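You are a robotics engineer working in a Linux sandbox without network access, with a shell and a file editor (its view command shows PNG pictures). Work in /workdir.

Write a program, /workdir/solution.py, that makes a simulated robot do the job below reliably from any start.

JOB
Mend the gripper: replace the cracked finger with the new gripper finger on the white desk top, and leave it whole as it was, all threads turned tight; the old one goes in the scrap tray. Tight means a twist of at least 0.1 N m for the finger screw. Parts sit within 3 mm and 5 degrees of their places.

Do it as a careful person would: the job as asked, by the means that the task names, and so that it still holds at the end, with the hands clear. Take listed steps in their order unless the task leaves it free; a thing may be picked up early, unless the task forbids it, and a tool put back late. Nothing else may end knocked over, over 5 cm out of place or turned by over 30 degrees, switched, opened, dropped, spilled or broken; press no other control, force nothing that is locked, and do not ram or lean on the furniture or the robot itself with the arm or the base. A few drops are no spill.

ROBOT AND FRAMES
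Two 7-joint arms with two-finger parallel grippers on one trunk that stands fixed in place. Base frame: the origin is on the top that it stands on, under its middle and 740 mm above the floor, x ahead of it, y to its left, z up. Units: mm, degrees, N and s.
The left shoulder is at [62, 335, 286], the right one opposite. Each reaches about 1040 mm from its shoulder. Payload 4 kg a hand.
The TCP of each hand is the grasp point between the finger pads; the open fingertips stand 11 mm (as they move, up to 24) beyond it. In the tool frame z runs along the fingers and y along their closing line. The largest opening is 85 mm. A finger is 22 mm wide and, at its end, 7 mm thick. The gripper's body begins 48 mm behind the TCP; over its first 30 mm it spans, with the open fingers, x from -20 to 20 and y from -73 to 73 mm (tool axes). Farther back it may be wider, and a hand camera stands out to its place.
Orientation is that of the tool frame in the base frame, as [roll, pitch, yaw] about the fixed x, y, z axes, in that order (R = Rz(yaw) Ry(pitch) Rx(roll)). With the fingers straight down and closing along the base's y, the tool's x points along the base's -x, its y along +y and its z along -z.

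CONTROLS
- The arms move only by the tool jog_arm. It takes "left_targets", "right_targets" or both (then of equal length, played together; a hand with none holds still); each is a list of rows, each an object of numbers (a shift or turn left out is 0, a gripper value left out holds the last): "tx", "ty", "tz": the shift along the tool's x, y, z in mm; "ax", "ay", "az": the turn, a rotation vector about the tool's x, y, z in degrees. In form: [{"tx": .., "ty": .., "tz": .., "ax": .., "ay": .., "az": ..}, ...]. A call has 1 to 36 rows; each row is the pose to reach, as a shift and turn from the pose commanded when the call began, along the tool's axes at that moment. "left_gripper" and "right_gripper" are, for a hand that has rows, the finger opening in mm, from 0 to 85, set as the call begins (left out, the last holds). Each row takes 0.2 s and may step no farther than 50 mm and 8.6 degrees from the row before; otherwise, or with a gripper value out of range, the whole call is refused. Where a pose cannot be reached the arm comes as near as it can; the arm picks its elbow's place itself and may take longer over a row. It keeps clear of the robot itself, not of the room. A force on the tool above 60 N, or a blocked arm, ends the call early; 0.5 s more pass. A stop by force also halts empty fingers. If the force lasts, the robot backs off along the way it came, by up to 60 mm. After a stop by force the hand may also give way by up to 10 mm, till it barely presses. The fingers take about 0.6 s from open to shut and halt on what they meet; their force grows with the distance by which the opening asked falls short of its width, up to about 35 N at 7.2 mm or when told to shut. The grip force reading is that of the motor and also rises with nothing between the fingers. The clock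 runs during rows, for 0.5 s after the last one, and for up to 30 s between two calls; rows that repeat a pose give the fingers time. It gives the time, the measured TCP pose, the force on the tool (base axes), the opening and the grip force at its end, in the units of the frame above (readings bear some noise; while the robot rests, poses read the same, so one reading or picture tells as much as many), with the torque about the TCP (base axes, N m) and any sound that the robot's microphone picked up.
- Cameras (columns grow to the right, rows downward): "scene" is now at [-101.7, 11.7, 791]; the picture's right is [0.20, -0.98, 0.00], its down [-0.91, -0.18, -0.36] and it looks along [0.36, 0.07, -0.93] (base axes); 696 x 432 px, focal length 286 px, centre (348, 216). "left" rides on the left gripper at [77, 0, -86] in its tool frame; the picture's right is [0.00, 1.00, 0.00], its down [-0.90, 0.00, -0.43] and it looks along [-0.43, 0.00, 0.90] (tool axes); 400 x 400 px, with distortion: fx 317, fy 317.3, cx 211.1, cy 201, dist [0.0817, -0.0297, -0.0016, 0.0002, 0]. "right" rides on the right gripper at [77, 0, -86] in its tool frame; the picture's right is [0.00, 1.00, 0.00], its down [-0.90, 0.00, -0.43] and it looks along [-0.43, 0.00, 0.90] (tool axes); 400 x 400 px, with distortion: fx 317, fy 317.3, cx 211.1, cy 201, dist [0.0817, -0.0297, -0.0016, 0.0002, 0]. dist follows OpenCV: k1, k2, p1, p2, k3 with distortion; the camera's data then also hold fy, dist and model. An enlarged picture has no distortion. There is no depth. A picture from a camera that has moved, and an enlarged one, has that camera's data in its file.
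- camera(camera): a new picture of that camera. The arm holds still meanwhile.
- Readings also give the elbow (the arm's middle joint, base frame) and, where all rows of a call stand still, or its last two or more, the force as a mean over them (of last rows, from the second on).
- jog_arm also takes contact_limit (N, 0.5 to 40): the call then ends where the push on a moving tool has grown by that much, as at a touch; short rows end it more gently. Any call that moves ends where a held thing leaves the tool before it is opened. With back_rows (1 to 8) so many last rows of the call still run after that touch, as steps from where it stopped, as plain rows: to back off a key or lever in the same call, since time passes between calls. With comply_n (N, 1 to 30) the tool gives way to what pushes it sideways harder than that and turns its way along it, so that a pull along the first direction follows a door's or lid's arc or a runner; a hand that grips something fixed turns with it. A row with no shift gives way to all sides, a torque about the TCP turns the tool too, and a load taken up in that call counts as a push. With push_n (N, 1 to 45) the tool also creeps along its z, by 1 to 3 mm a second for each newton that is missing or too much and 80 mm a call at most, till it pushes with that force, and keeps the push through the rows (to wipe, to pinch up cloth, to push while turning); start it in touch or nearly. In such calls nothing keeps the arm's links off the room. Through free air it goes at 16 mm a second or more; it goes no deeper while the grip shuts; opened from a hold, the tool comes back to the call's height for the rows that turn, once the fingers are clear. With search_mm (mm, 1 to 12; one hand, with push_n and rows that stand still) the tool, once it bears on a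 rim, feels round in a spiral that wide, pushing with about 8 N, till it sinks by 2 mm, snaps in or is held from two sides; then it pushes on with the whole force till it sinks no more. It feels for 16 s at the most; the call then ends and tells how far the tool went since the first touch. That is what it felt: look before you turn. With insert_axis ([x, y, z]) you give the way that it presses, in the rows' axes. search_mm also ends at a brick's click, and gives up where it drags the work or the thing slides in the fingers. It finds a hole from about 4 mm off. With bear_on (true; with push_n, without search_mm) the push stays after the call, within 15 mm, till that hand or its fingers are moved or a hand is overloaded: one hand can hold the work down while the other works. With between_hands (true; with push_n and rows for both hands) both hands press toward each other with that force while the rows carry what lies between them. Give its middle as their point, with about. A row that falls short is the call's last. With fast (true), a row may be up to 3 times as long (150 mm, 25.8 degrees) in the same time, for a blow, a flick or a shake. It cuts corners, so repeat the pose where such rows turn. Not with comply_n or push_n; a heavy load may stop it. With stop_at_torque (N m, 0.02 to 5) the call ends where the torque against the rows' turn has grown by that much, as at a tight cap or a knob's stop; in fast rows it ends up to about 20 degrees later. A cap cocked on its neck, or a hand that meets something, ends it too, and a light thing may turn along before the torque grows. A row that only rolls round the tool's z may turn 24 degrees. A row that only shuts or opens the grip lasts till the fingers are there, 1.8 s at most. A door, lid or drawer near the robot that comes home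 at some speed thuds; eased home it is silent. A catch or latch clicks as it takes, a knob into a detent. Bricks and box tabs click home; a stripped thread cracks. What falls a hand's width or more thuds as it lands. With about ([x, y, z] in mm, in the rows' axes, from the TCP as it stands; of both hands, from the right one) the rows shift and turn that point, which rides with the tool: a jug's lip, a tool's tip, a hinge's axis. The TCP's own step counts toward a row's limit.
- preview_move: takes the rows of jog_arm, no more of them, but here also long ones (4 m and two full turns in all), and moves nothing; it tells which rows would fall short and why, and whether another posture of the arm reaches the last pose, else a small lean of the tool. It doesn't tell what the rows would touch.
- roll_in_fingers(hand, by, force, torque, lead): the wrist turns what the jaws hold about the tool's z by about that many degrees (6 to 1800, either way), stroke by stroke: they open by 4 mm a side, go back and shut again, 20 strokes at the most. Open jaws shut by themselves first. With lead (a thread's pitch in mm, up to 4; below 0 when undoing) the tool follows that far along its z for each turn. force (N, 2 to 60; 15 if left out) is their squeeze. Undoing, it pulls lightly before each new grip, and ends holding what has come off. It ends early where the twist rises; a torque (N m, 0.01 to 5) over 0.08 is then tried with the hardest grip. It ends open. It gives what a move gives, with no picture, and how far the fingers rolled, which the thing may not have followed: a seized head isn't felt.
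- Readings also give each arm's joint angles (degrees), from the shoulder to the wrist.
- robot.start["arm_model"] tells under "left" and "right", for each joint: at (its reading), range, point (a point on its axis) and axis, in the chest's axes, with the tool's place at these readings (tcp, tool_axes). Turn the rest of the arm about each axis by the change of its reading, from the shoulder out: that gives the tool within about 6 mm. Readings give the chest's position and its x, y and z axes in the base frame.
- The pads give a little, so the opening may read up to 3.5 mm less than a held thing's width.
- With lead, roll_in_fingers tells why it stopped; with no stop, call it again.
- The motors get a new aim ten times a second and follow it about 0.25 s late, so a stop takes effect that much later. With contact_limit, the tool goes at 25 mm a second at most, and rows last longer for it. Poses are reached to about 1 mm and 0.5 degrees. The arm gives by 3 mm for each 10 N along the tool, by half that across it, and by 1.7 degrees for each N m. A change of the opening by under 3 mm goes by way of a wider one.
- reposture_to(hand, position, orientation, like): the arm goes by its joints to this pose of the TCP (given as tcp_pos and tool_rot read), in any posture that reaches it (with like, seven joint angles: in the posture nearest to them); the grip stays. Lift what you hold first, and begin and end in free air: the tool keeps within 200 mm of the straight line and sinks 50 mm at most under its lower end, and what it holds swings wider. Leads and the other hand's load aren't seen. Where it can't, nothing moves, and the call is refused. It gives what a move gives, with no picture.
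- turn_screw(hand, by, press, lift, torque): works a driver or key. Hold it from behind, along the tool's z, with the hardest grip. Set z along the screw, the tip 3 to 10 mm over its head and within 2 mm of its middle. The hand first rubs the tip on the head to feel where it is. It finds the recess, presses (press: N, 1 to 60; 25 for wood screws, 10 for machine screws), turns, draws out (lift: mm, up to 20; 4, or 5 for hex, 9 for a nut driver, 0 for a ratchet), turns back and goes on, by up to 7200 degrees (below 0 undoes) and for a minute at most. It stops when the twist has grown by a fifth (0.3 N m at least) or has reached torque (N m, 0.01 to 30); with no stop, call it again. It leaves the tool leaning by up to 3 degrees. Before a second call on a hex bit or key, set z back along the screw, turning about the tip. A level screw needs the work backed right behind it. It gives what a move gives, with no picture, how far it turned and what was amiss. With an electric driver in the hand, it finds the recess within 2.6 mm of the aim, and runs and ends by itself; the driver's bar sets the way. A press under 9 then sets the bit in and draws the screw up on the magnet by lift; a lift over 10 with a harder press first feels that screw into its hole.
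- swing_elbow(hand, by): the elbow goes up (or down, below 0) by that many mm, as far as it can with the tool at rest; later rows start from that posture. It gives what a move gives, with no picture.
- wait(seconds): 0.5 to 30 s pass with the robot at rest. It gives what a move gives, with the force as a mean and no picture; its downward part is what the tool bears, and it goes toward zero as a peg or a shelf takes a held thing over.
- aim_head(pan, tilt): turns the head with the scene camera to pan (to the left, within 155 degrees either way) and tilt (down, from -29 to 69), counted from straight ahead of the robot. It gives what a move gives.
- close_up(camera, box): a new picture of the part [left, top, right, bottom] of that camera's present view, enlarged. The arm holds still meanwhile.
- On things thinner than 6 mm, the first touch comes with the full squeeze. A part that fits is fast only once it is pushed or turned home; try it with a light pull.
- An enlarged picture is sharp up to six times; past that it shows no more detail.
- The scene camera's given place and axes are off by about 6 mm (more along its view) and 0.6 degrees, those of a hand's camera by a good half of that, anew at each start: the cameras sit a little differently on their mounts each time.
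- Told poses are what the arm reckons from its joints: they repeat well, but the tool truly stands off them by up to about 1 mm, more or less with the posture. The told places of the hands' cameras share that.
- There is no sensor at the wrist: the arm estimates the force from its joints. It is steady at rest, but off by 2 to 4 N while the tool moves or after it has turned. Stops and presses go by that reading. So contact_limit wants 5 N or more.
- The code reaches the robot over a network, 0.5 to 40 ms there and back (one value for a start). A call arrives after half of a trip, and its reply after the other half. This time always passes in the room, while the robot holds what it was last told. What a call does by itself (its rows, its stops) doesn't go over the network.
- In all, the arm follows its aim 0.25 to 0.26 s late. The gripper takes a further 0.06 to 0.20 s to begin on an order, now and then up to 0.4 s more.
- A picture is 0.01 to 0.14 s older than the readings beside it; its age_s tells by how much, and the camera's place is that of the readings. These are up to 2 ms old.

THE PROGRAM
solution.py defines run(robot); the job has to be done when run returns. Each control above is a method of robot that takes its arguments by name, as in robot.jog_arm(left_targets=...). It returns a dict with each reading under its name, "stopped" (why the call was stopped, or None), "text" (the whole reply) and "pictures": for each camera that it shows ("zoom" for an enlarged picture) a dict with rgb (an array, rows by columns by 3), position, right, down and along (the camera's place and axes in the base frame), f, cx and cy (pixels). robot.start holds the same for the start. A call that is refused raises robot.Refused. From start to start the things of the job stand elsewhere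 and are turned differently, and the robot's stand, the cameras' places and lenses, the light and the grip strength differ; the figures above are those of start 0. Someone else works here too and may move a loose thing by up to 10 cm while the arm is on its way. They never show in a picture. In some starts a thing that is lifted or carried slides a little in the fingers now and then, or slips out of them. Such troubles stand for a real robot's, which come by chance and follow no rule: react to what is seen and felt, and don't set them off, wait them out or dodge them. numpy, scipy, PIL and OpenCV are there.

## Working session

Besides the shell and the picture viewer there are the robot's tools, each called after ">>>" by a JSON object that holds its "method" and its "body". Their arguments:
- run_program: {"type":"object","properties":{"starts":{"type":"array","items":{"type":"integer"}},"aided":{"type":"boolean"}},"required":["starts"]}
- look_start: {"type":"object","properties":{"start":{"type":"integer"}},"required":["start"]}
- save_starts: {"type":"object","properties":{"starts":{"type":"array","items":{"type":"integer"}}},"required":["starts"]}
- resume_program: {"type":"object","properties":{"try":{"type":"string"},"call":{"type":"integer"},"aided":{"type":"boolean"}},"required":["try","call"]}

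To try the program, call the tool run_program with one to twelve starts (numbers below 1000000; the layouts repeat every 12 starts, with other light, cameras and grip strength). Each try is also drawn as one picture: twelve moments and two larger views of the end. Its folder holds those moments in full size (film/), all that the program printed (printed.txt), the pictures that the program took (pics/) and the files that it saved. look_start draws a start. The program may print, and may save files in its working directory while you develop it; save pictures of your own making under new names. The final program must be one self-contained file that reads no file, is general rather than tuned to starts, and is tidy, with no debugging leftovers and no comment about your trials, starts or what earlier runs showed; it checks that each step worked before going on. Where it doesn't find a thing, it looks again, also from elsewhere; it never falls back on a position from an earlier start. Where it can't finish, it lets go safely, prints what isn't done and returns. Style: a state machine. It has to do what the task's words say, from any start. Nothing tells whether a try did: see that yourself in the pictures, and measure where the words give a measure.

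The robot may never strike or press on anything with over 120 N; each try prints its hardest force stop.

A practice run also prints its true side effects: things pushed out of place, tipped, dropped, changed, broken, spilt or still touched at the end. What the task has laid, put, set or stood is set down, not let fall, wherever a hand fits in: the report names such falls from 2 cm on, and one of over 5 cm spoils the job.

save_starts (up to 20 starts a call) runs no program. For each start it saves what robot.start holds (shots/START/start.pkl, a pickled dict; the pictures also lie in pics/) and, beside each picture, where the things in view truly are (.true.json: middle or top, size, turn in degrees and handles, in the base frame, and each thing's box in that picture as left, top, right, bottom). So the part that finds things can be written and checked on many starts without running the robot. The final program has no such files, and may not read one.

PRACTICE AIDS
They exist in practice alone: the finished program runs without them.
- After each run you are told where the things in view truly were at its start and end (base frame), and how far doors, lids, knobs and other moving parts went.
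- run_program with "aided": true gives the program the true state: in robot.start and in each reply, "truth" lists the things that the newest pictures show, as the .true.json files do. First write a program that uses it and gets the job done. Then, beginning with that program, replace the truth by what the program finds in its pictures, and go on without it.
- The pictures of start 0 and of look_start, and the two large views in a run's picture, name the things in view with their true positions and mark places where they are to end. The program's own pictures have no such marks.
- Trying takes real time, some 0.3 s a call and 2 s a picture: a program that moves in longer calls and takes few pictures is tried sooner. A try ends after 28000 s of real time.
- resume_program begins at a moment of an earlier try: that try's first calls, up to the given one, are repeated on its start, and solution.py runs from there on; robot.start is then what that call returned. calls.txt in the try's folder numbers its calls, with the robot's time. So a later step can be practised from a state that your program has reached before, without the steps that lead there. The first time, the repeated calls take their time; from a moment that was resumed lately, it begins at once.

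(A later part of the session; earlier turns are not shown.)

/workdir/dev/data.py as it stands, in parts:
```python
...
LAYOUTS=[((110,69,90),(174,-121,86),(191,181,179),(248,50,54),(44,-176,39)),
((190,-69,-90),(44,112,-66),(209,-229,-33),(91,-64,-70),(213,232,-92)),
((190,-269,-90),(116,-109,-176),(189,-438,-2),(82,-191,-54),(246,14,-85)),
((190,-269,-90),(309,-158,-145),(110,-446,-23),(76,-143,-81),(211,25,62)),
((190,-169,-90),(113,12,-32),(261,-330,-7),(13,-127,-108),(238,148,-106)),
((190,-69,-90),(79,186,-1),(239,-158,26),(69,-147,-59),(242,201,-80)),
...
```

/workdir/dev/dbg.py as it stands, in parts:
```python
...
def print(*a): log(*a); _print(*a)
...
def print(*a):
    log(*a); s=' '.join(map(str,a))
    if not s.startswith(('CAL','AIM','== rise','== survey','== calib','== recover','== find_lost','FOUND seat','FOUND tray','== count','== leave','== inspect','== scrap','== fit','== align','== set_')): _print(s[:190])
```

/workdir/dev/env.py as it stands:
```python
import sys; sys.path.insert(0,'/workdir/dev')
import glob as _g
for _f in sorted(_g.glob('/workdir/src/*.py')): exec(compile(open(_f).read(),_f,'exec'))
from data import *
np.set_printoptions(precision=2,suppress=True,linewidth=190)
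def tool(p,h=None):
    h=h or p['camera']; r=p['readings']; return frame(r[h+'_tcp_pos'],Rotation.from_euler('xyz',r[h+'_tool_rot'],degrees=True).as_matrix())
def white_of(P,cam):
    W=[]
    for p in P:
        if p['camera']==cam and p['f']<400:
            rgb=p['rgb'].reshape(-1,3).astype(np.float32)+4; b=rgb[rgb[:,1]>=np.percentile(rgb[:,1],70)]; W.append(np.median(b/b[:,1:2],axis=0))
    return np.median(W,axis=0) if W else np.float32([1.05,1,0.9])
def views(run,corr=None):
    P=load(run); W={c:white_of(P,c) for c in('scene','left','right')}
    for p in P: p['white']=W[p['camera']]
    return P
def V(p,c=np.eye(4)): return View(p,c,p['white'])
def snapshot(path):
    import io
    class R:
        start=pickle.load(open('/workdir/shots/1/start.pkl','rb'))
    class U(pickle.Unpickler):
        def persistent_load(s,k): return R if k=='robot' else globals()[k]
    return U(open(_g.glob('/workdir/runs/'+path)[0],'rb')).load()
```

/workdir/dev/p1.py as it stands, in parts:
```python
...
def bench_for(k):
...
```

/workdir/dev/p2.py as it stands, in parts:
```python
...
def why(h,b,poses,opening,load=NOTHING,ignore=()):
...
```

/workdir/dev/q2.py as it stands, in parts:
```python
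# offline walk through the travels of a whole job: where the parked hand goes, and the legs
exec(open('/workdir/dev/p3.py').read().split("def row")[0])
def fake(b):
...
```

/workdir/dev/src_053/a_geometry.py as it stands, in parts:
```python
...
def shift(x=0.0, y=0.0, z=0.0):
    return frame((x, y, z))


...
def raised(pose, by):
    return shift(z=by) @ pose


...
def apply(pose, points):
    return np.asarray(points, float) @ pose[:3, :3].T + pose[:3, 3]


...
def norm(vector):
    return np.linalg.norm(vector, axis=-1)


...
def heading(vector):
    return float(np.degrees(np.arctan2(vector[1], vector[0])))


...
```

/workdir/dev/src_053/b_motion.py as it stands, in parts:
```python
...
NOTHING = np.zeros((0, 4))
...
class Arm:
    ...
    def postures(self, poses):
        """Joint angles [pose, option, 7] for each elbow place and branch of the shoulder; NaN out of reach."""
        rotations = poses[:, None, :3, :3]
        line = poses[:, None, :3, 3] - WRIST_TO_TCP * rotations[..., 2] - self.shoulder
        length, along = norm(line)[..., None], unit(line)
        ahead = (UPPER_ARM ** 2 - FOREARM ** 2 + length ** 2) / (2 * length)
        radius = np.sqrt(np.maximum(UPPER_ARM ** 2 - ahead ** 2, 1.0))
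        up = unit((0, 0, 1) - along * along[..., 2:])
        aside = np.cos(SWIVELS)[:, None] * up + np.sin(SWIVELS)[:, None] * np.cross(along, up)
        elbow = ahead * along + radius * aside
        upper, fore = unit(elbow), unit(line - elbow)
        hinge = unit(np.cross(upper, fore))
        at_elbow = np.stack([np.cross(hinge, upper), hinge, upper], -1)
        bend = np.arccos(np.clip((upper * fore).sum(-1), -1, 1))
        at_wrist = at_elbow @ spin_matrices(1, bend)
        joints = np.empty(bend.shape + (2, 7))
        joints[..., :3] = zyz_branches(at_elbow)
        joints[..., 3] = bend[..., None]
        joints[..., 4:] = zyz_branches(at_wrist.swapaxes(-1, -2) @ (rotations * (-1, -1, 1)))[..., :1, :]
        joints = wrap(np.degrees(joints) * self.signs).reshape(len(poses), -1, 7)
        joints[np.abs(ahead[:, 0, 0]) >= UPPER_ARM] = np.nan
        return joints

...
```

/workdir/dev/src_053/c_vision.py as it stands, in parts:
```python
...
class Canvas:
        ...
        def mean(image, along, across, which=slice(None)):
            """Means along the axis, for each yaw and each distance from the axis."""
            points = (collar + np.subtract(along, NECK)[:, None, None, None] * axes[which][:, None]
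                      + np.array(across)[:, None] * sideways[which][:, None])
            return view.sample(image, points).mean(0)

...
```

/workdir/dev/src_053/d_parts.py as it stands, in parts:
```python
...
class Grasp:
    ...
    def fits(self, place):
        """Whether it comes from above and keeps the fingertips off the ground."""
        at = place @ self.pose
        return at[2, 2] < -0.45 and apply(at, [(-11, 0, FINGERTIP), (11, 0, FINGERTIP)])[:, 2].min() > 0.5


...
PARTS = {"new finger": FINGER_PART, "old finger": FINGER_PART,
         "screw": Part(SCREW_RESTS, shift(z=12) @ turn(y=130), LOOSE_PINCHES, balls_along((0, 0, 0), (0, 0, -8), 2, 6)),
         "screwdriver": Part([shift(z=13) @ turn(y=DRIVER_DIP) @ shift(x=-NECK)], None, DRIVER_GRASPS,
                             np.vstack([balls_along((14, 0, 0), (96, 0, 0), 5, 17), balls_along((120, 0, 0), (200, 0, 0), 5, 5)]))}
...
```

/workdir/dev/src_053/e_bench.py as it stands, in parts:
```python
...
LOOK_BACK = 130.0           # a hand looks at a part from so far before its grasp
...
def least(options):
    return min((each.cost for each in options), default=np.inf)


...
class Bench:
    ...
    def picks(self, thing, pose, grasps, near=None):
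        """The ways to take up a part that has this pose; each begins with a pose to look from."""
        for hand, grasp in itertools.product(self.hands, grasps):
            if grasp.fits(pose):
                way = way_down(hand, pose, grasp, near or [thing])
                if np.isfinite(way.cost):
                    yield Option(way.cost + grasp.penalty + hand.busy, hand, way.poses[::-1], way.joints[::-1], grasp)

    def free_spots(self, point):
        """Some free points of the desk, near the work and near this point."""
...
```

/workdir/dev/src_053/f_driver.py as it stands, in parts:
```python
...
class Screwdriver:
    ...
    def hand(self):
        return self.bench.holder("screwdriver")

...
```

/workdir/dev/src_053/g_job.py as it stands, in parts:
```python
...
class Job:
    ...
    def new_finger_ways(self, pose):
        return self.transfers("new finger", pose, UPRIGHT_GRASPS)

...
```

```bash
cd /workdir && sed -n '/== lay_driver/,/== inspect/p' runs/053_start78/log.txt | uniq -c | cut -c1-230; sed -n '/== take_old_finger/,/== find_lost/p' runs/053_start82/log.txt | cut -c1-330 | head -12; sed -n '20,40p' dev/env.py | cut -c1-200; grep -h "slipped" runs/04[5-9]_*/log.txt runs/050_*/log.txt -B1 | cut -c1-110
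```

```text
      1 == lay_driver call 583 t 1069 cpu 25
      1   584 repos t 1074.0 r [154.7, -494.3, 430.8] [-180.0, -0.1, -59.9] F [0.6, -1.0, -1.3] op 55.6 0.1 q [-59, -17, 1, 97, 0, 99, 0] like [-60, -17, 0, 97, 0, 99, 0]  
      5    REFUSED reposture_to reposture_to was refused: it found no way there; nothing moved
      1   585 repos t 1076.2 l [190.4, 13.9, 340.7] [152.4, 32.8, 115.2] F [0.4, 0.6, 0.4] op 24.5 20.9 q [-12, 7, -119, 118, 51, 71, 109] like [-16, 8, -128, 120, 51, 75, 105]  
      6    REFUSED reposture_to reposture_to was refused: it found no way there; nothing moved
      1   586 repos t 1078.0 l [190.2, 14.3, 430.8] [152.5, 32.9, 115.3] F [0.2, 0.8, -0.8] op 24.5 20.5 q [-6, 14, -124, 105, 53, 91, 115] like [-8, 16, -130, 106, 53, 95, 112]  
      2    REFUSED reposture_to reposture_to was refused: it found no way there; nothing moved
      1   587 repos t 1084.8 l [227.2, -131.2, 458.1] [-174.5, -10.6, -118.3] F [-5.4, 2.5, 1.2] op 24.5 20.8 q [42, 22, -45, 58, 14, 94, 38] like [41, 21, -44, 59, 13, 94, 38]  
      1   588 repos t 1089.6 l [215.2, -267.3, 108.2] [180.0, 11.9, -26.7] F [-7.3, 3.0, 1.0] op 24.5 20.4 q [71, 59, 0, 48, -8, 82, -43] like [71, 59, 0, 48, -8, 82, -43]  
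      1   589 jog_a t 1090.7 l [215.4, -267.6, 43.6] [179.9, 11.9, -26.7] F [-8.0, 0.9, 0.6] op 24.5 20.8 q [71, 63, -1, 52, -8, 74, -42]   
      1   590 jog_a t 1093.3 l [215.3, -267.8, 28.5] [179.9, 11.9, -26.7] F [-0.2, 2.1, 0.4] op 24.5 20.8 q [71, 64, -1, 52, -8, 73, -42]  STOP stopped in row 11 (left hand): the force on the tool changed by as much as was asked; 
      1   591 jog_a t 1094.0 l [215.3, -267.8, 28.5] [179.9, 11.9, -26.7] F [0.1, 1.3, 3.4] op 24.5 21.2 q [71, 64, -1, 52, -8, 73, -42]   
      1 PRESS short 2.50
      1   592 jog_a t 1094.7 l [215.3, -267.8, 28.5] [179.9, 11.9, -26.7] F [0.4, -0.3, 0.6] op 24.5 21.3 q [71, 64, -1, 52, -8, 73, -42]   
      1   593 jog_a t 1095.8 l [215.2, -267.8, 28.4] [179.9, 11.9, -26.7] F [0.0, -0.3, 0.2] op 46.4 0.0 q [71, 64, -1, 52, -8, 73, -42]   
      1   594 jog_a t 1097.0 l [240.6, -279.7, 155.6] [-179.8, 11.8, -26.0] F [0.5, -0.9, -0.1] op 46.4 0.1 q [69, 61, 0, 35, -8, 93, -43]   
      1   595 close_up left t None
      1 CAND screwdriver [(1.0, '[ 128.7 -224.5   17.7] yaw -26.8 tilt 3')]
      1 == inspect call 595 t 1097 cpu 26
== take_old_finger call 281 t 597 cpu 10
  282 repos t 601.0 r [170.5, -177.0, 370.5] [176.9, 3.2, 53.2] F [0.0, -0.1, -2.3] op 29.2 42.1 q [34, -15, -17, 107, -1, 91, 4] like [33, -16, -17, 107, -1, 91, 3]  
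  283 repos t 603.1 r [197.3, -301.2, 420.5] [177.0, 1.6, 11.2] F [1.2, 0.4, -0.8] op 29.2 41.7 q [1, -22, -8, 102, 0, 102, 3] like [1, -23, -8, 102, 0, 102, 3]  
  284 repos t 605.4 r [223.7, -425.0, 469.7] [-179.7, 0.1, -30.0] F [1.4, -1.0, -0.1] op 0.0 33.9 q [-29, -16, 1, 89, 0, 106, 0] like [-30, -15, 0, 89, 0, 106, 0] STOP stopped (right hand): the held thing left the tool; the commanded pose is now the measured one ['heard: thud, thud', 'stopped (right hand): the held thing left th
take_old_finger: the screwdriver has slipped out of the fingers
== recover call 284 t 605 cpu 11
  285 jog_a t 606.5 r [223.7, -424.9, 469.7] [-179.7, 0.1, -30.0] F [1.5, -1.4, -0.1] op 20.0 0.1 q [-29, -16, 1, 89, 0, 106, 0]   
== find_lost call 285 t 606 cpu 11
    import io
    class R:
        start=pickle.load(open('/workdir/shots/1/start.pkl','rb'))
    class U(pickle.Unpickler):
        def persistent_load(s,k): return R if k=='robot' else globals()[k]
    return U(open(_g.glob('/workdir/runs/'+path)[0],'rb')).load()
  237 repos t 488.7 l [247.1, 416.0, 463.1] [179.8, -0.3, 25.9] F [0.8, 1.8, -2.8] op 0.0 20.2 q [-23, -14, 2,
take_old_finger: the screwdriver has slipped out of the fingers
--
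  545 repos t 1011.3 r [376.8, -292.1, 430.8] [-179.7, -0.1, 7.1] F [-1.7, 0.9, 3.1] op 0.0 19.4 q [6, 1, -1, 
pass_driver_back: the screwdriver has slipped out of the fingers
--
  253 repos t 507.0 l [294.9, 377.8, 443.7] [179.9, -0.3, 16.4] F [0.0, -1.6, 0.6] op 0.0 20.4 q [-6, -10, 4, 
take_old_finger: the screwdriver has slipped out of the fingers
--
  314 repos t 604.3 r [201.8, -101.0, 210.3] [179.9, -0.2, -89.7] F [0.6, 0.1, -0.2] op 0.0 20.1 q [108, 2, 52
set_screw: the screw has slipped out of the fingers
--
  526 repos t 1010.2 r [168.2, -21.3, 255.5] [-170.5, -19.8, 41.5] F [0.0, 0.5, -0.1] op 0.0 19.6 q [34, -9, -
pass_driver_back: the screwdriver has slipped out of the fingers
--
  212 repos t 480.7 r [225.8, -424.3, 469.9] [-180.0, -0.1, -29.4] F [1.7, -0.9, -0.7] op 0.0 30.1 q [-28, -15
take_old_finger: the screwdriver has slipped out of the fingers
--
  250 jog_a t 523.7 l [240.2, -73.5, 154.6] [-179.9, 14.8, 47.6] F [-1.7, 1.4, -1.1] op 0.0 21.7 q [56, 26, 0,
take_new_finger: the new finger has slipped out of the fingers
--
DROP new finger at [ 344.3 -123.7  368.2]
fit_new_finger: the new finger has slipped out of the fingers
--
DROP new finger at [124.4  70.1 280. ]
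fit_new_finger: the new finger has slipped out of the fingers
--
DROP new finger at [ 192.3 -236.7  264. ]
fit_new_finger: the new finger has slipped out of the fingers
--
DROP new finger at [143.7 -51.4 283.8]
fit_new_finger: the new finger has slipped out of the fingers
--
  49 jog_a t 108.2 r [99.2, 35.0, 141.9] [-180.0, 34.7, 57.1] F [-0.4, 1.0, 0.4] op 0.0 21.2 q [74, 43, -3, 86
take_new_finger: the new finger has slipped out of the fingers
--
DROP new finger at [123.2  84.9 235.5]
fit_new_finger: the new finger has slipped out of the fingers
--
DROP new finger at [153.3  59.3 205.7]
fit_new_finger: the new finger has slipped out of the fingers
--
DROP new finger at [ 296.3 -128.2  233.6]
fit_new_finger: the new finger has slipped out of the fingers
--
DROP new finger at [ 235.2 -148.   270.6]
fit_new_finger: the new finger has slipped out of the fingers
--
DROP new finger at [ 447.3 -165.6  399.2]
fit_new_finger: the new finger has slipped out of the fingers
--
DROP new finger at [523.4 144.5 322.7]
fit_new_finger: the new finger has slipped out of the fingers
--
DROP new finger at [497.2 147.3 177.5]
fit_new_finger: the new finger has slipped out of the fingers
--
DROP new finger at [457.4 136.9 285.1]
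fit_new_finger: the new finger has slipped out of the fingers
```

View /workdir/runs/053_start82/film.png

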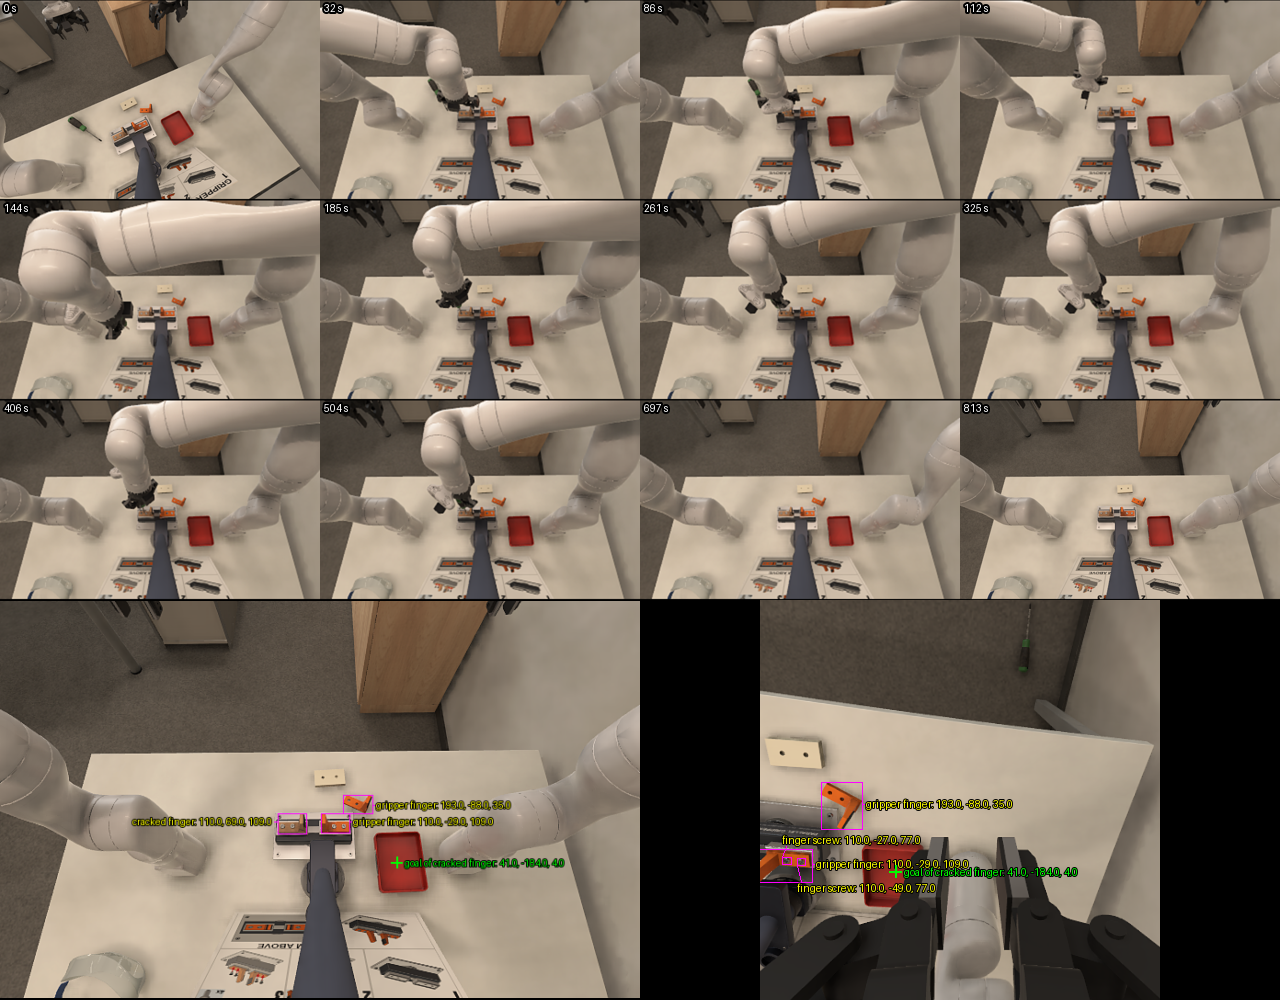

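```bash
cd /workdir && cat > dev/q3.py <<'EOF'
exec(open('/workdir/dev/p3.py').read().split("def row")[0])
J=snapshot('053_start79/snap_0256_take_new_finger.pkl'); b=J.bench
J2,b2=bench_for(7)
for name,(J,b) in (('run',(J,b)),('ideal',(J2,b2))):
    pose=b.places['new finger']; print(name,pose[:3,3],heading(pose[:3,0]),b.places['seat'][:3,3],list(b.seats))
    P=sorted(b.picks('new finger',pose,PARTS['new finger'].grasps),key=lambda p:p.cost)
    print([(p.hand.name,round(p.cost,1),PARTS['new finger'].grasps.index(p.detail)) for p in P])
    print(len(b.free_spots(pose[:3,3])), least(J.new_finger_ways(pose)))
    for i,g in enumerate(PARTS['new finger'].grasps):
        if g.fits(pose):
            at=pose@g.pose
            for h in b.hands:
                w=why(h,b,[raised(at,80),at,at@shift(z=-LOOK_BACK)],g.opening,NOTHING,['new finger'])
                if w!='out of reach' and w[1][0][0]>-8 and 'strain inf' not in w[0]: print(i,h.name,str(w).replace('np.float64',''))
EOF
python3 dev/q3.py; grep -h "GOT new\|CAND new\|FOUND new" runs/04[59]_start55/log.txt runs/053_start79/log.txt | head -8 | cut -c1-200
```

```text
run [74.31 77.38  0.  ] -2.611597720698069 [ 140.52 -119.54   74.  ] [<__main__.Hand object at 0x7ff62c868a50>, <__main__.Hand object at 0x7ff6120b86e0>]
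[]
12 inf
0 left ('cost inf strain 2.1', [((-1.0), 'mastb2', (1, 34)), ((2.0), 'mastb1', (1, 33)), ((7.0), 'mastb0', (1, 29))], array([  11.,   16.,  -96.,  127.,   19.,   56., -116.]))
0 right ('cost inf strain 0.0', [((-1.0), 'mastb2', (1, 34)), ((2.0), 'mastb1', (1, 33)), ((7.0), 'mastb0', (1, 29))], array([ 92.,  20.,   0., 102.,   0.,  58., -94.]))
1 left ('cost inf strain 1.8', [((-1.0), 'mastb2', (1, 28)), ((2.0), 'mastb1', (1, 27)), ((7.0), 'mastb0', (1, 25))], array([ 11.,  16., -96., 127.,  19.,  56.,  64.]))
1 right ('cost inf strain 0.0', [((-1.0), 'mastb2', (1, 28)), ((2.0), 'mastb1', (1, 27)), ((7.0), 'mastb0', (1, 25))], array([ 92.,  20.,   0., 102.,   0.,  58.,  86.]))
2 left ('cost inf strain 1.2', [((-3.0), 'mastb2', (1, 34)), ((7.0), 'mastb0', (1, 31)), ((11.0), 'mastb1', (1, 33))], array([119.,   9.,  58., 125., -24.,  60., -44.]))
2 right ('cost inf strain 0.0', [((-3.0), 'mastb2', (1, 34)), ((7.0), 'mastb0', (1, 31)), ((11.0), 'mastb1', (1, 33))], array([ 75.,  22.,   0., 102., -17.,  60., -69.]))
3 left ('cost inf strain 1.9', [((-3.0), 'mastb2', (1, 28)), ((7.0), 'mastb0', (1, 23)), ((11.0), 'mastb1', (1, 27))], array([ 67.,   5.,   0., 125., -16.,  57., 125.]))
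3 right ('cost inf strain 0.1', [((-3.0), 'mastb2', (1, 28)), ((7.0), 'mastb0', (1, 23)), ((11.0), 'mastb1', (1, 27))], array([ 75.,  22.,   0., 102., -17.,  60., 111.]))
4 left ('cost inf strain 1.9', [((-5.0), 'mastb1', (1, 33)), ((-2.0), 'mastb2', (1, 34)), ((-1.0), 'mast', (2, 22))], array([ 118.,    5.,    0.,  125.,   16.,   57., -125.]))
5 left ('cost inf strain 1.2', [((-5.0), 'mastb1', (1, 27)), ((-2.0), 'mastb2', (1, 28)), ((-1.0), 'mast', (2, 21))], array([ 66.,   9., -58., 125.,  24.,  60.,  44.]))
10 left ('cost inf strain 0.2', [((1.0), 'mastb2', (1, 33)), ((4.0), 'mastb0', (1, 31)), ((18.0), 'mastb1', (1, 29))], array([ 41.,  33.,   0., 112., -27.,  75., -21.]))
10 right ('cost inf strain 0.1', [((1.0), 'mastb2', (1, 33)), ((4.0), 'mastb0', (1, 31)), ((18.0), 'mastb1', (1, 29))], array([ 52.,  41.,   0.,  93., -36.,  78., -36.]))
11 left ('cost inf strain 0.6', [((1.0), 'mastb2', (1, 27)), ((4.0), 'mastb0', (1, 23)), ((18.0), 'mastb1', (1, 25))], array([ 15.,  38., -37., 112., -12.,  68., 138.]))
11 right ('cost inf strain 0.2', [((1.0), 'mastb2', (1, 27)), ((4.0), 'mastb0', (1, 23)), ((18.0), 'mastb1', (1, 25))], array([ 33.,  45., -31.,  93., -19.,  70., 127.]))
12 left ('cost inf strain 0.1', [((0.0), 'unknown', (2, 8)), ((4.0), 'mastb0', (1, 31)), ((6.0), 'mastb2', (1, 33))], array([ 35.,  49.,   0., 102., -28.,  85., -15.]))
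12 right ('cost inf strain 0.1', [((0.0), 'unknown', (2, 8)), ((4.0), 'mastb0', (1, 31)), ((6.0), 'mastb2', (1, 33))], array([ 39.,  55., -12.,  85., -33.,  85., -35.]))
13 left ('cost inf strain 0.3', [((0.0), 'unknown', (2, 8)), ((4.0), 'mastb0', (1, 23)), ((6.0), 'mastb2', (1, 27))], array([  8.,  58., -44., 102.,  -5.,  76., 134.]))
13 right ('cost inf strain 0.5', [((0.0), 'unknown', (2, 8)), ((4.0), 'mastb0', (1, 23)), ((6.0), 'mastb2', (1, 27))], array([ 31.,  58., -26.,  85., -25.,  80., 137.]))
ideal [83. 78.  0.] -1.0 [ 140. -119.   74.] [<__main__.Hand object at 0x7ff6120ed1d0>, <__main__.Hand object at 0x7ff62c9a5f30>]
[('right', np.float64(6.3), 10), ('left', np.float64(6.4), 10), ('right', np.float64(7.3), 11), ('left', np.float64(7.7), 11)]
12 inf
0 left ('cost inf strain 2.1', [((-1.0), 'mastb2', (1, 34)), ((7.0), 'mastb0', (1, 29)), ((11.0), 'mastb1', (1, 33))], array([   9.,   16.,  -96.,  127.,   19.,   56., -116.]))
0 right ('cost inf strain 0.0', [((-1.0), 'mastb2', (1, 34)), ((7.0), 'mastb0', (1, 29)), ((11.0), 'mastb1', (1, 33))], array([ 90.,  20.,   0., 102.,   0.,  58., -91.]))
1 left ('cost inf strain 1.8', [((-1.0), 'mastb2', (1, 28)), ((7.0), 'mastb0', (1, 25)), ((11.0), 'mastb1', (1, 27))], array([  9.,  16., -96., 127.,  19.,  56.,  64.]))
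1 right ('cost inf strain 0.0', [((-1.0), 'mastb2', (1, 28)), ((7.0), 'mastb0', (1, 25)), ((11.0), 'mastb1', (1, 27))], array([ 90.,  20.,   0., 102.,   0.,  58.,  89.]))
2 left ('cost inf strain 1.2', [((-3.0), 'mastb2', (1, 34)), ((8.0), 'mastb0', (1, 29)), ((21.0), 'mastb1', (1, 33))], array([116.,   9.,  57., 125., -24.,  60., -44.]))
2 right ('cost inf strain 0.0', [((-3.0), 'mastb2', (1, 34)), ((8.0), 'mastb0', (1, 29)), ((21.0), 'mastb1', (1, 33))], array([ 74.,  23.,   0., 101., -17.,  61., -66.]))
3 left ('cost inf strain 1.9', [((-3.0), 'mastb2', (1, 28)), ((8.0), 'mastb0', (1, 25)), ((21.0), 'mastb1', (1, 27))], array([ 65.,   6.,   0., 125., -16.,  57., 125.]))
3 right ('cost inf strain 0.1', [((-3.0), 'mastb2', (1, 28)), ((8.0), 'mastb0', (1, 25)), ((21.0), 'mastb1', (1, 27))], array([ 74.,  23.,   0., 101., -17.,  61., 114.]))
4 left ('cost inf strain 2.0', [((-3.0), 'mastb2', (1, 34)), ((1.0), 'mastb1', (1, 33)), ((5.0), 'mast', (2, 22))], array([ 116.,    5.,    0.,  126.,   16.,   57., -125.]))
5 left ('cost inf strain 1.2', [((-3.0), 'mastb2', (1, 28)), ((1.0), 'mastb1', (1, 27)), ((5.0), 'mast', (2, 21))], array([ 64.,   9., -59., 126.,  24.,  60.,  45.]))
6 left ('cost inf strain 0.6', [((-0.0), 'mastb2', (1, 34)), ((9.0), 'mastb0', (1, 29)), ((23.0), 'mastb1', (1, 29))], array([ 49.,  18.,   0., 120., -24.,  66., -33.]))
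6 right ('cost inf strain 0.0', [((-0.0), 'mastb2', (1, 34)), ((9.0), 'mastb0', (1, 29)), ((23.0), 'mastb1', (1, 29))], array([ 61.,  31.,   0.,  97., -28.,  70., -48.]))
7 left ('cost inf strain 0.8', [((-0.0), 'mastb2', (1, 28)), ((9.0), 'mastb0', (1, 25)), ((23.0), 'mastb1', (1, 25))], array([  9.,  25., -52., 120.,  -7.,  60., 124.]))
7 right ('cost inf strain 0.2', [((-0.0), 'mastb2', (1, 28)), ((9.0), 'mastb0', (1, 25)), ((23.0), 'mastb1', (1, 25))], array([ 49.,  32., -18.,  97., -20.,  66., 124.]))
8 left ('cost inf strain 1.4', [((-7.0), 'mast', (1, 22)), ((-7.0), 'mastb2', (1, 34)), ((-6.0), 'mastb1', (1, 33))], array([ 155.,   19.,   28.,  120.,   17.,   62., -137.]))
10 left ('cost 3.8 strain 0.2', [((3.0), 'mastb2', (1, 33)), ((10.0), 'mastb0', (1, 31)), ((21.0), 'seat2', (1, 34))], array([ 39.,  33.,   0., 112., -27.,  75., -21.]))
10 right ('cost 3.7 strain 0.1', [((3.0), 'mastb2', (1, 33)), ((10.0), 'mastb0', (1, 31)), ((21.0), 'seat2', (1, 34))], array([ 52.,  43.,   0.,  91., -35.,  80., -36.]))
11 left ('cost 4.5 strain 0.6', [((3.0), 'mastb2', (1, 27)), ((10.0), 'mastb0', (1, 23)), ((21.0), 'seat2', (1, 28))], array([ 14.,  38., -36., 112., -12.,  68., 138.]))
11 right ('cost 4.1 strain 0.2', [((3.0), 'mastb2', (1, 27)), ((10.0), 'mastb0', (1, 23)), ((21.0), 'seat2', (1, 28))], array([ 33.,  46., -31.,  91., -18.,  72., 128.]))
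12 left ('cost inf strain 0.1', [((-3.0), 'unknown', (2, 8)), ((6.0), 'seat2', (1, 34)), ((9.0), 'mastb0', (1, 31))], array([ 33.,  49.,   0., 102., -28.,  85., -15.]))
12 right ('cost inf strain 0.2', [((-3.0), 'unknown', (2, 8)), ((6.0), 'seat2', (1, 34)), ((9.0), 'mastb0', (1, 31))], array([ 39.,  57., -12.,  82., -32.,  87., -35.]))
13 left ('cost inf strain 0.3', [((-3.0), 'unknown', (2, 8)), ((6.0), 'seat2', (1, 28)), ((9.0), 'mastb0', (1, 23))], array([  6.,  58., -44., 102.,  -5.,  76., 134.]))
13 right ('cost inf strain 0.4', [((-3.0), 'unknown', (2, 8)), ((6.0), 'seat2', (1, 28)), ((9.0), 'mastb0', (1, 23))], array([ 32.,  59., -26.,  82., -24.,  83., 137.]))
CAND new finger [(0.93, '[86.  76.9  0. ] yaw -0.6 tilt 0'), (0.88, '[84.5 76.7  0. ] yaw 0.0 tilt 0'), (0.74, '[ 420.3 -137.9    0. ] yaw -83.7 tilt 0')]
CAND new finger [(0.96, '[81.5 77.9  0. ] yaw -0.5 tilt 0')]
CAND new finger [(0.97, '[82.5 77.7  0. ] yaw -0.3 tilt 0')]
CAND new finger [(0.98, '[260.6  -8.6   0. ] yaw -89.3 tilt 0')]
CAND new finger [(0.98, '[259.9  -9.4   0. ] yaw -89.3 tilt 0')]
CAND new finger [(0.93, '[85.4 77.3  0. ] yaw -2.2 tilt 0'), (0.88, '[84.5 76.5  0. ] yaw 1.7 tilt 0'), (0.74, '[ 439.7 -114.7   12. ] yaw -9.3 tilt 90')]
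FOUND new finger [85.4 77.3  0. ] yaw -2.2 tilt 0 z [0. 0. 1.] truth [([83.0, 78.0, 35.0], -1.0, 0)]
CAND new finger [(0.97, '[80.1 79.5  0. ] yaw -1.1 tilt 0')]
```

View /workdir/runs/053_start79/film/11_543s.png

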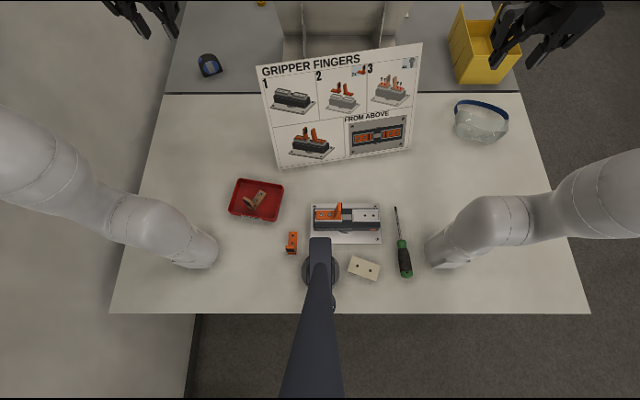

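```bash
cd /workdir && cat > dev/q3.py <<'EOF'
exec(open('/workdir/dev/env.py').read())
A=[];B=[]
for d in sorted(_g.glob('/workdir/runs/05[03]_*')):
    f=_g.glob(d+'/snap_*_calibrate.pkl')
    if not f: continue
    J=snapshot(f[0].split('runs/')[1]); b=J.bench; k=int(d.split('start')[1])%12; C,N,Dr,H,T=LAYOUTS[k]
    P=b.places; e={n:P[n][:2,3]-t[:2] for n,t in (('seat',C),('new finger',N),('tray',T))}
    e['driver']=apply(P['screwdriver'],(102,0,0))[:2]-Dr[:2]
    print(d[-7:],{n:v.round().tolist() for n,v in e.items()})
    for n in ('new finger','tray','driver'): A.append(norm(e[n])); B.append(norm(e[n]-e['seat']))
print(np.mean(A),np.max(A),np.mean(B),np.max(B))
EOF
python3 dev/q3.py; sed -n 1,60p src/c_vision.py | head -5; grep -n "^FINGER\b\|^FINGER =\|^HANDLE\|^DRIVER\|^NECK\|^CAP" -A3 src/c_vision.py | head -40
```

```text
start72 {'seat': [-5.0, 5.0], 'new finger': [-1.0, 4.0], 'tray': [-1.0, 3.0], 'driver': [-0.0, 7.0]}
start73 {'seat': [7.0, 5.0], 'new finger': [10.0, 8.0], 'tray': [12.0, 7.0], 'driver': [2.0, 8.0]}
start74 {'seat': [-3.0, 3.0], 'new finger': [-1.0, 4.0], 'tray': [0.0, 5.0], 'driver': [3.0, 7.0]}
start76 {'seat': [-8.0, -2.0], 'new finger': [-7.0, -0.0], 'tray': [-3.0, -0.0], 'driver': [-10.0, -2.0]}
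start77 {'seat': [2.0, -2.0], 'new finger': [3.0, -4.0], 'tray': [5.0, -3.0], 'driver': [4.0, 0.0]}
start78 {'seat': [-10.0, 5.0], 'new finger': [-2.0, 6.0], 'tray': [-2.0, 4.0], 'driver': [-11.0, 8.0]}
start79 {'seat': [-9.0, -2.0], 'new finger': [-9.0, -1.0], 'tray': [-6.0, -1.0], 'driver': [-10.0, -6.0]}
start80 {'seat': [-22.0, 0.0], 'new finger': [-16.0, 4.0], 'tray': [-12.0, 2.0], 'driver': [-17.0, -3.0]}
start81 {'seat': [-12.0, -9.0], 'new finger': [-11.0, -10.0], 'tray': [-10.0, -11.0], 'driver': [-12.0, -9.0]}
start82 {'seat': [-4.0, -4.0], 'new finger': [-2.0, -5.0], 'tray': [-1.0, -6.0], 'driver': [-3.0, -4.0]}
start83 {'seat': [-4.0, 3.0], 'new finger': [-2.0, 3.0], 'tray': [-1.0, 4.0], 'driver': [0.0, -0.0]}
8.107934717963865 17.534642792260595 4.083678410483789 10.608973439901257

# ---------------------------------------------------------------- pictures

def camera_pose(picture):
    axes = np.column_stack([picture[name] for name in ("right", "down", "along")])
142:FINGER = [prism([(-32, 0), (32, 0), (32, 8), (-32, 8)], 24),
143-          prism([(-29, 8), (-15, 8), (-23, 70), (-29, 70)], 24)]
144-PAD = prism([(-31.6, 39), (-29, 39), (-29, 70), (-31.6, 70)], 23)      # black, on the upright's front
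145-FINGER_RESTS = [resting(FINGER, rotation) for rotation in
--
159:HANDLE = [(apply(turn(y=90), rod(profile)), green) for profile, green in (
160-    ([(9, 0), (13, 4), (15, 12), (15, 16)], True), ([(15, 16), (15, 55), (11.3, 76)], False),
161-    ([(11.3, 76), (11.8, 88), (10.3, 97), (6, 100)], True))]
162:DRIVER_DIP = 3.0                # a lying screwdriver points so far down
163:CAP, NECK, DRIVER_LENGTH = 9.0, 90.0, 204.0    # from the screwdriver's rear end to its green parts and to its tip
164-
165-
166-class Canvas:
```

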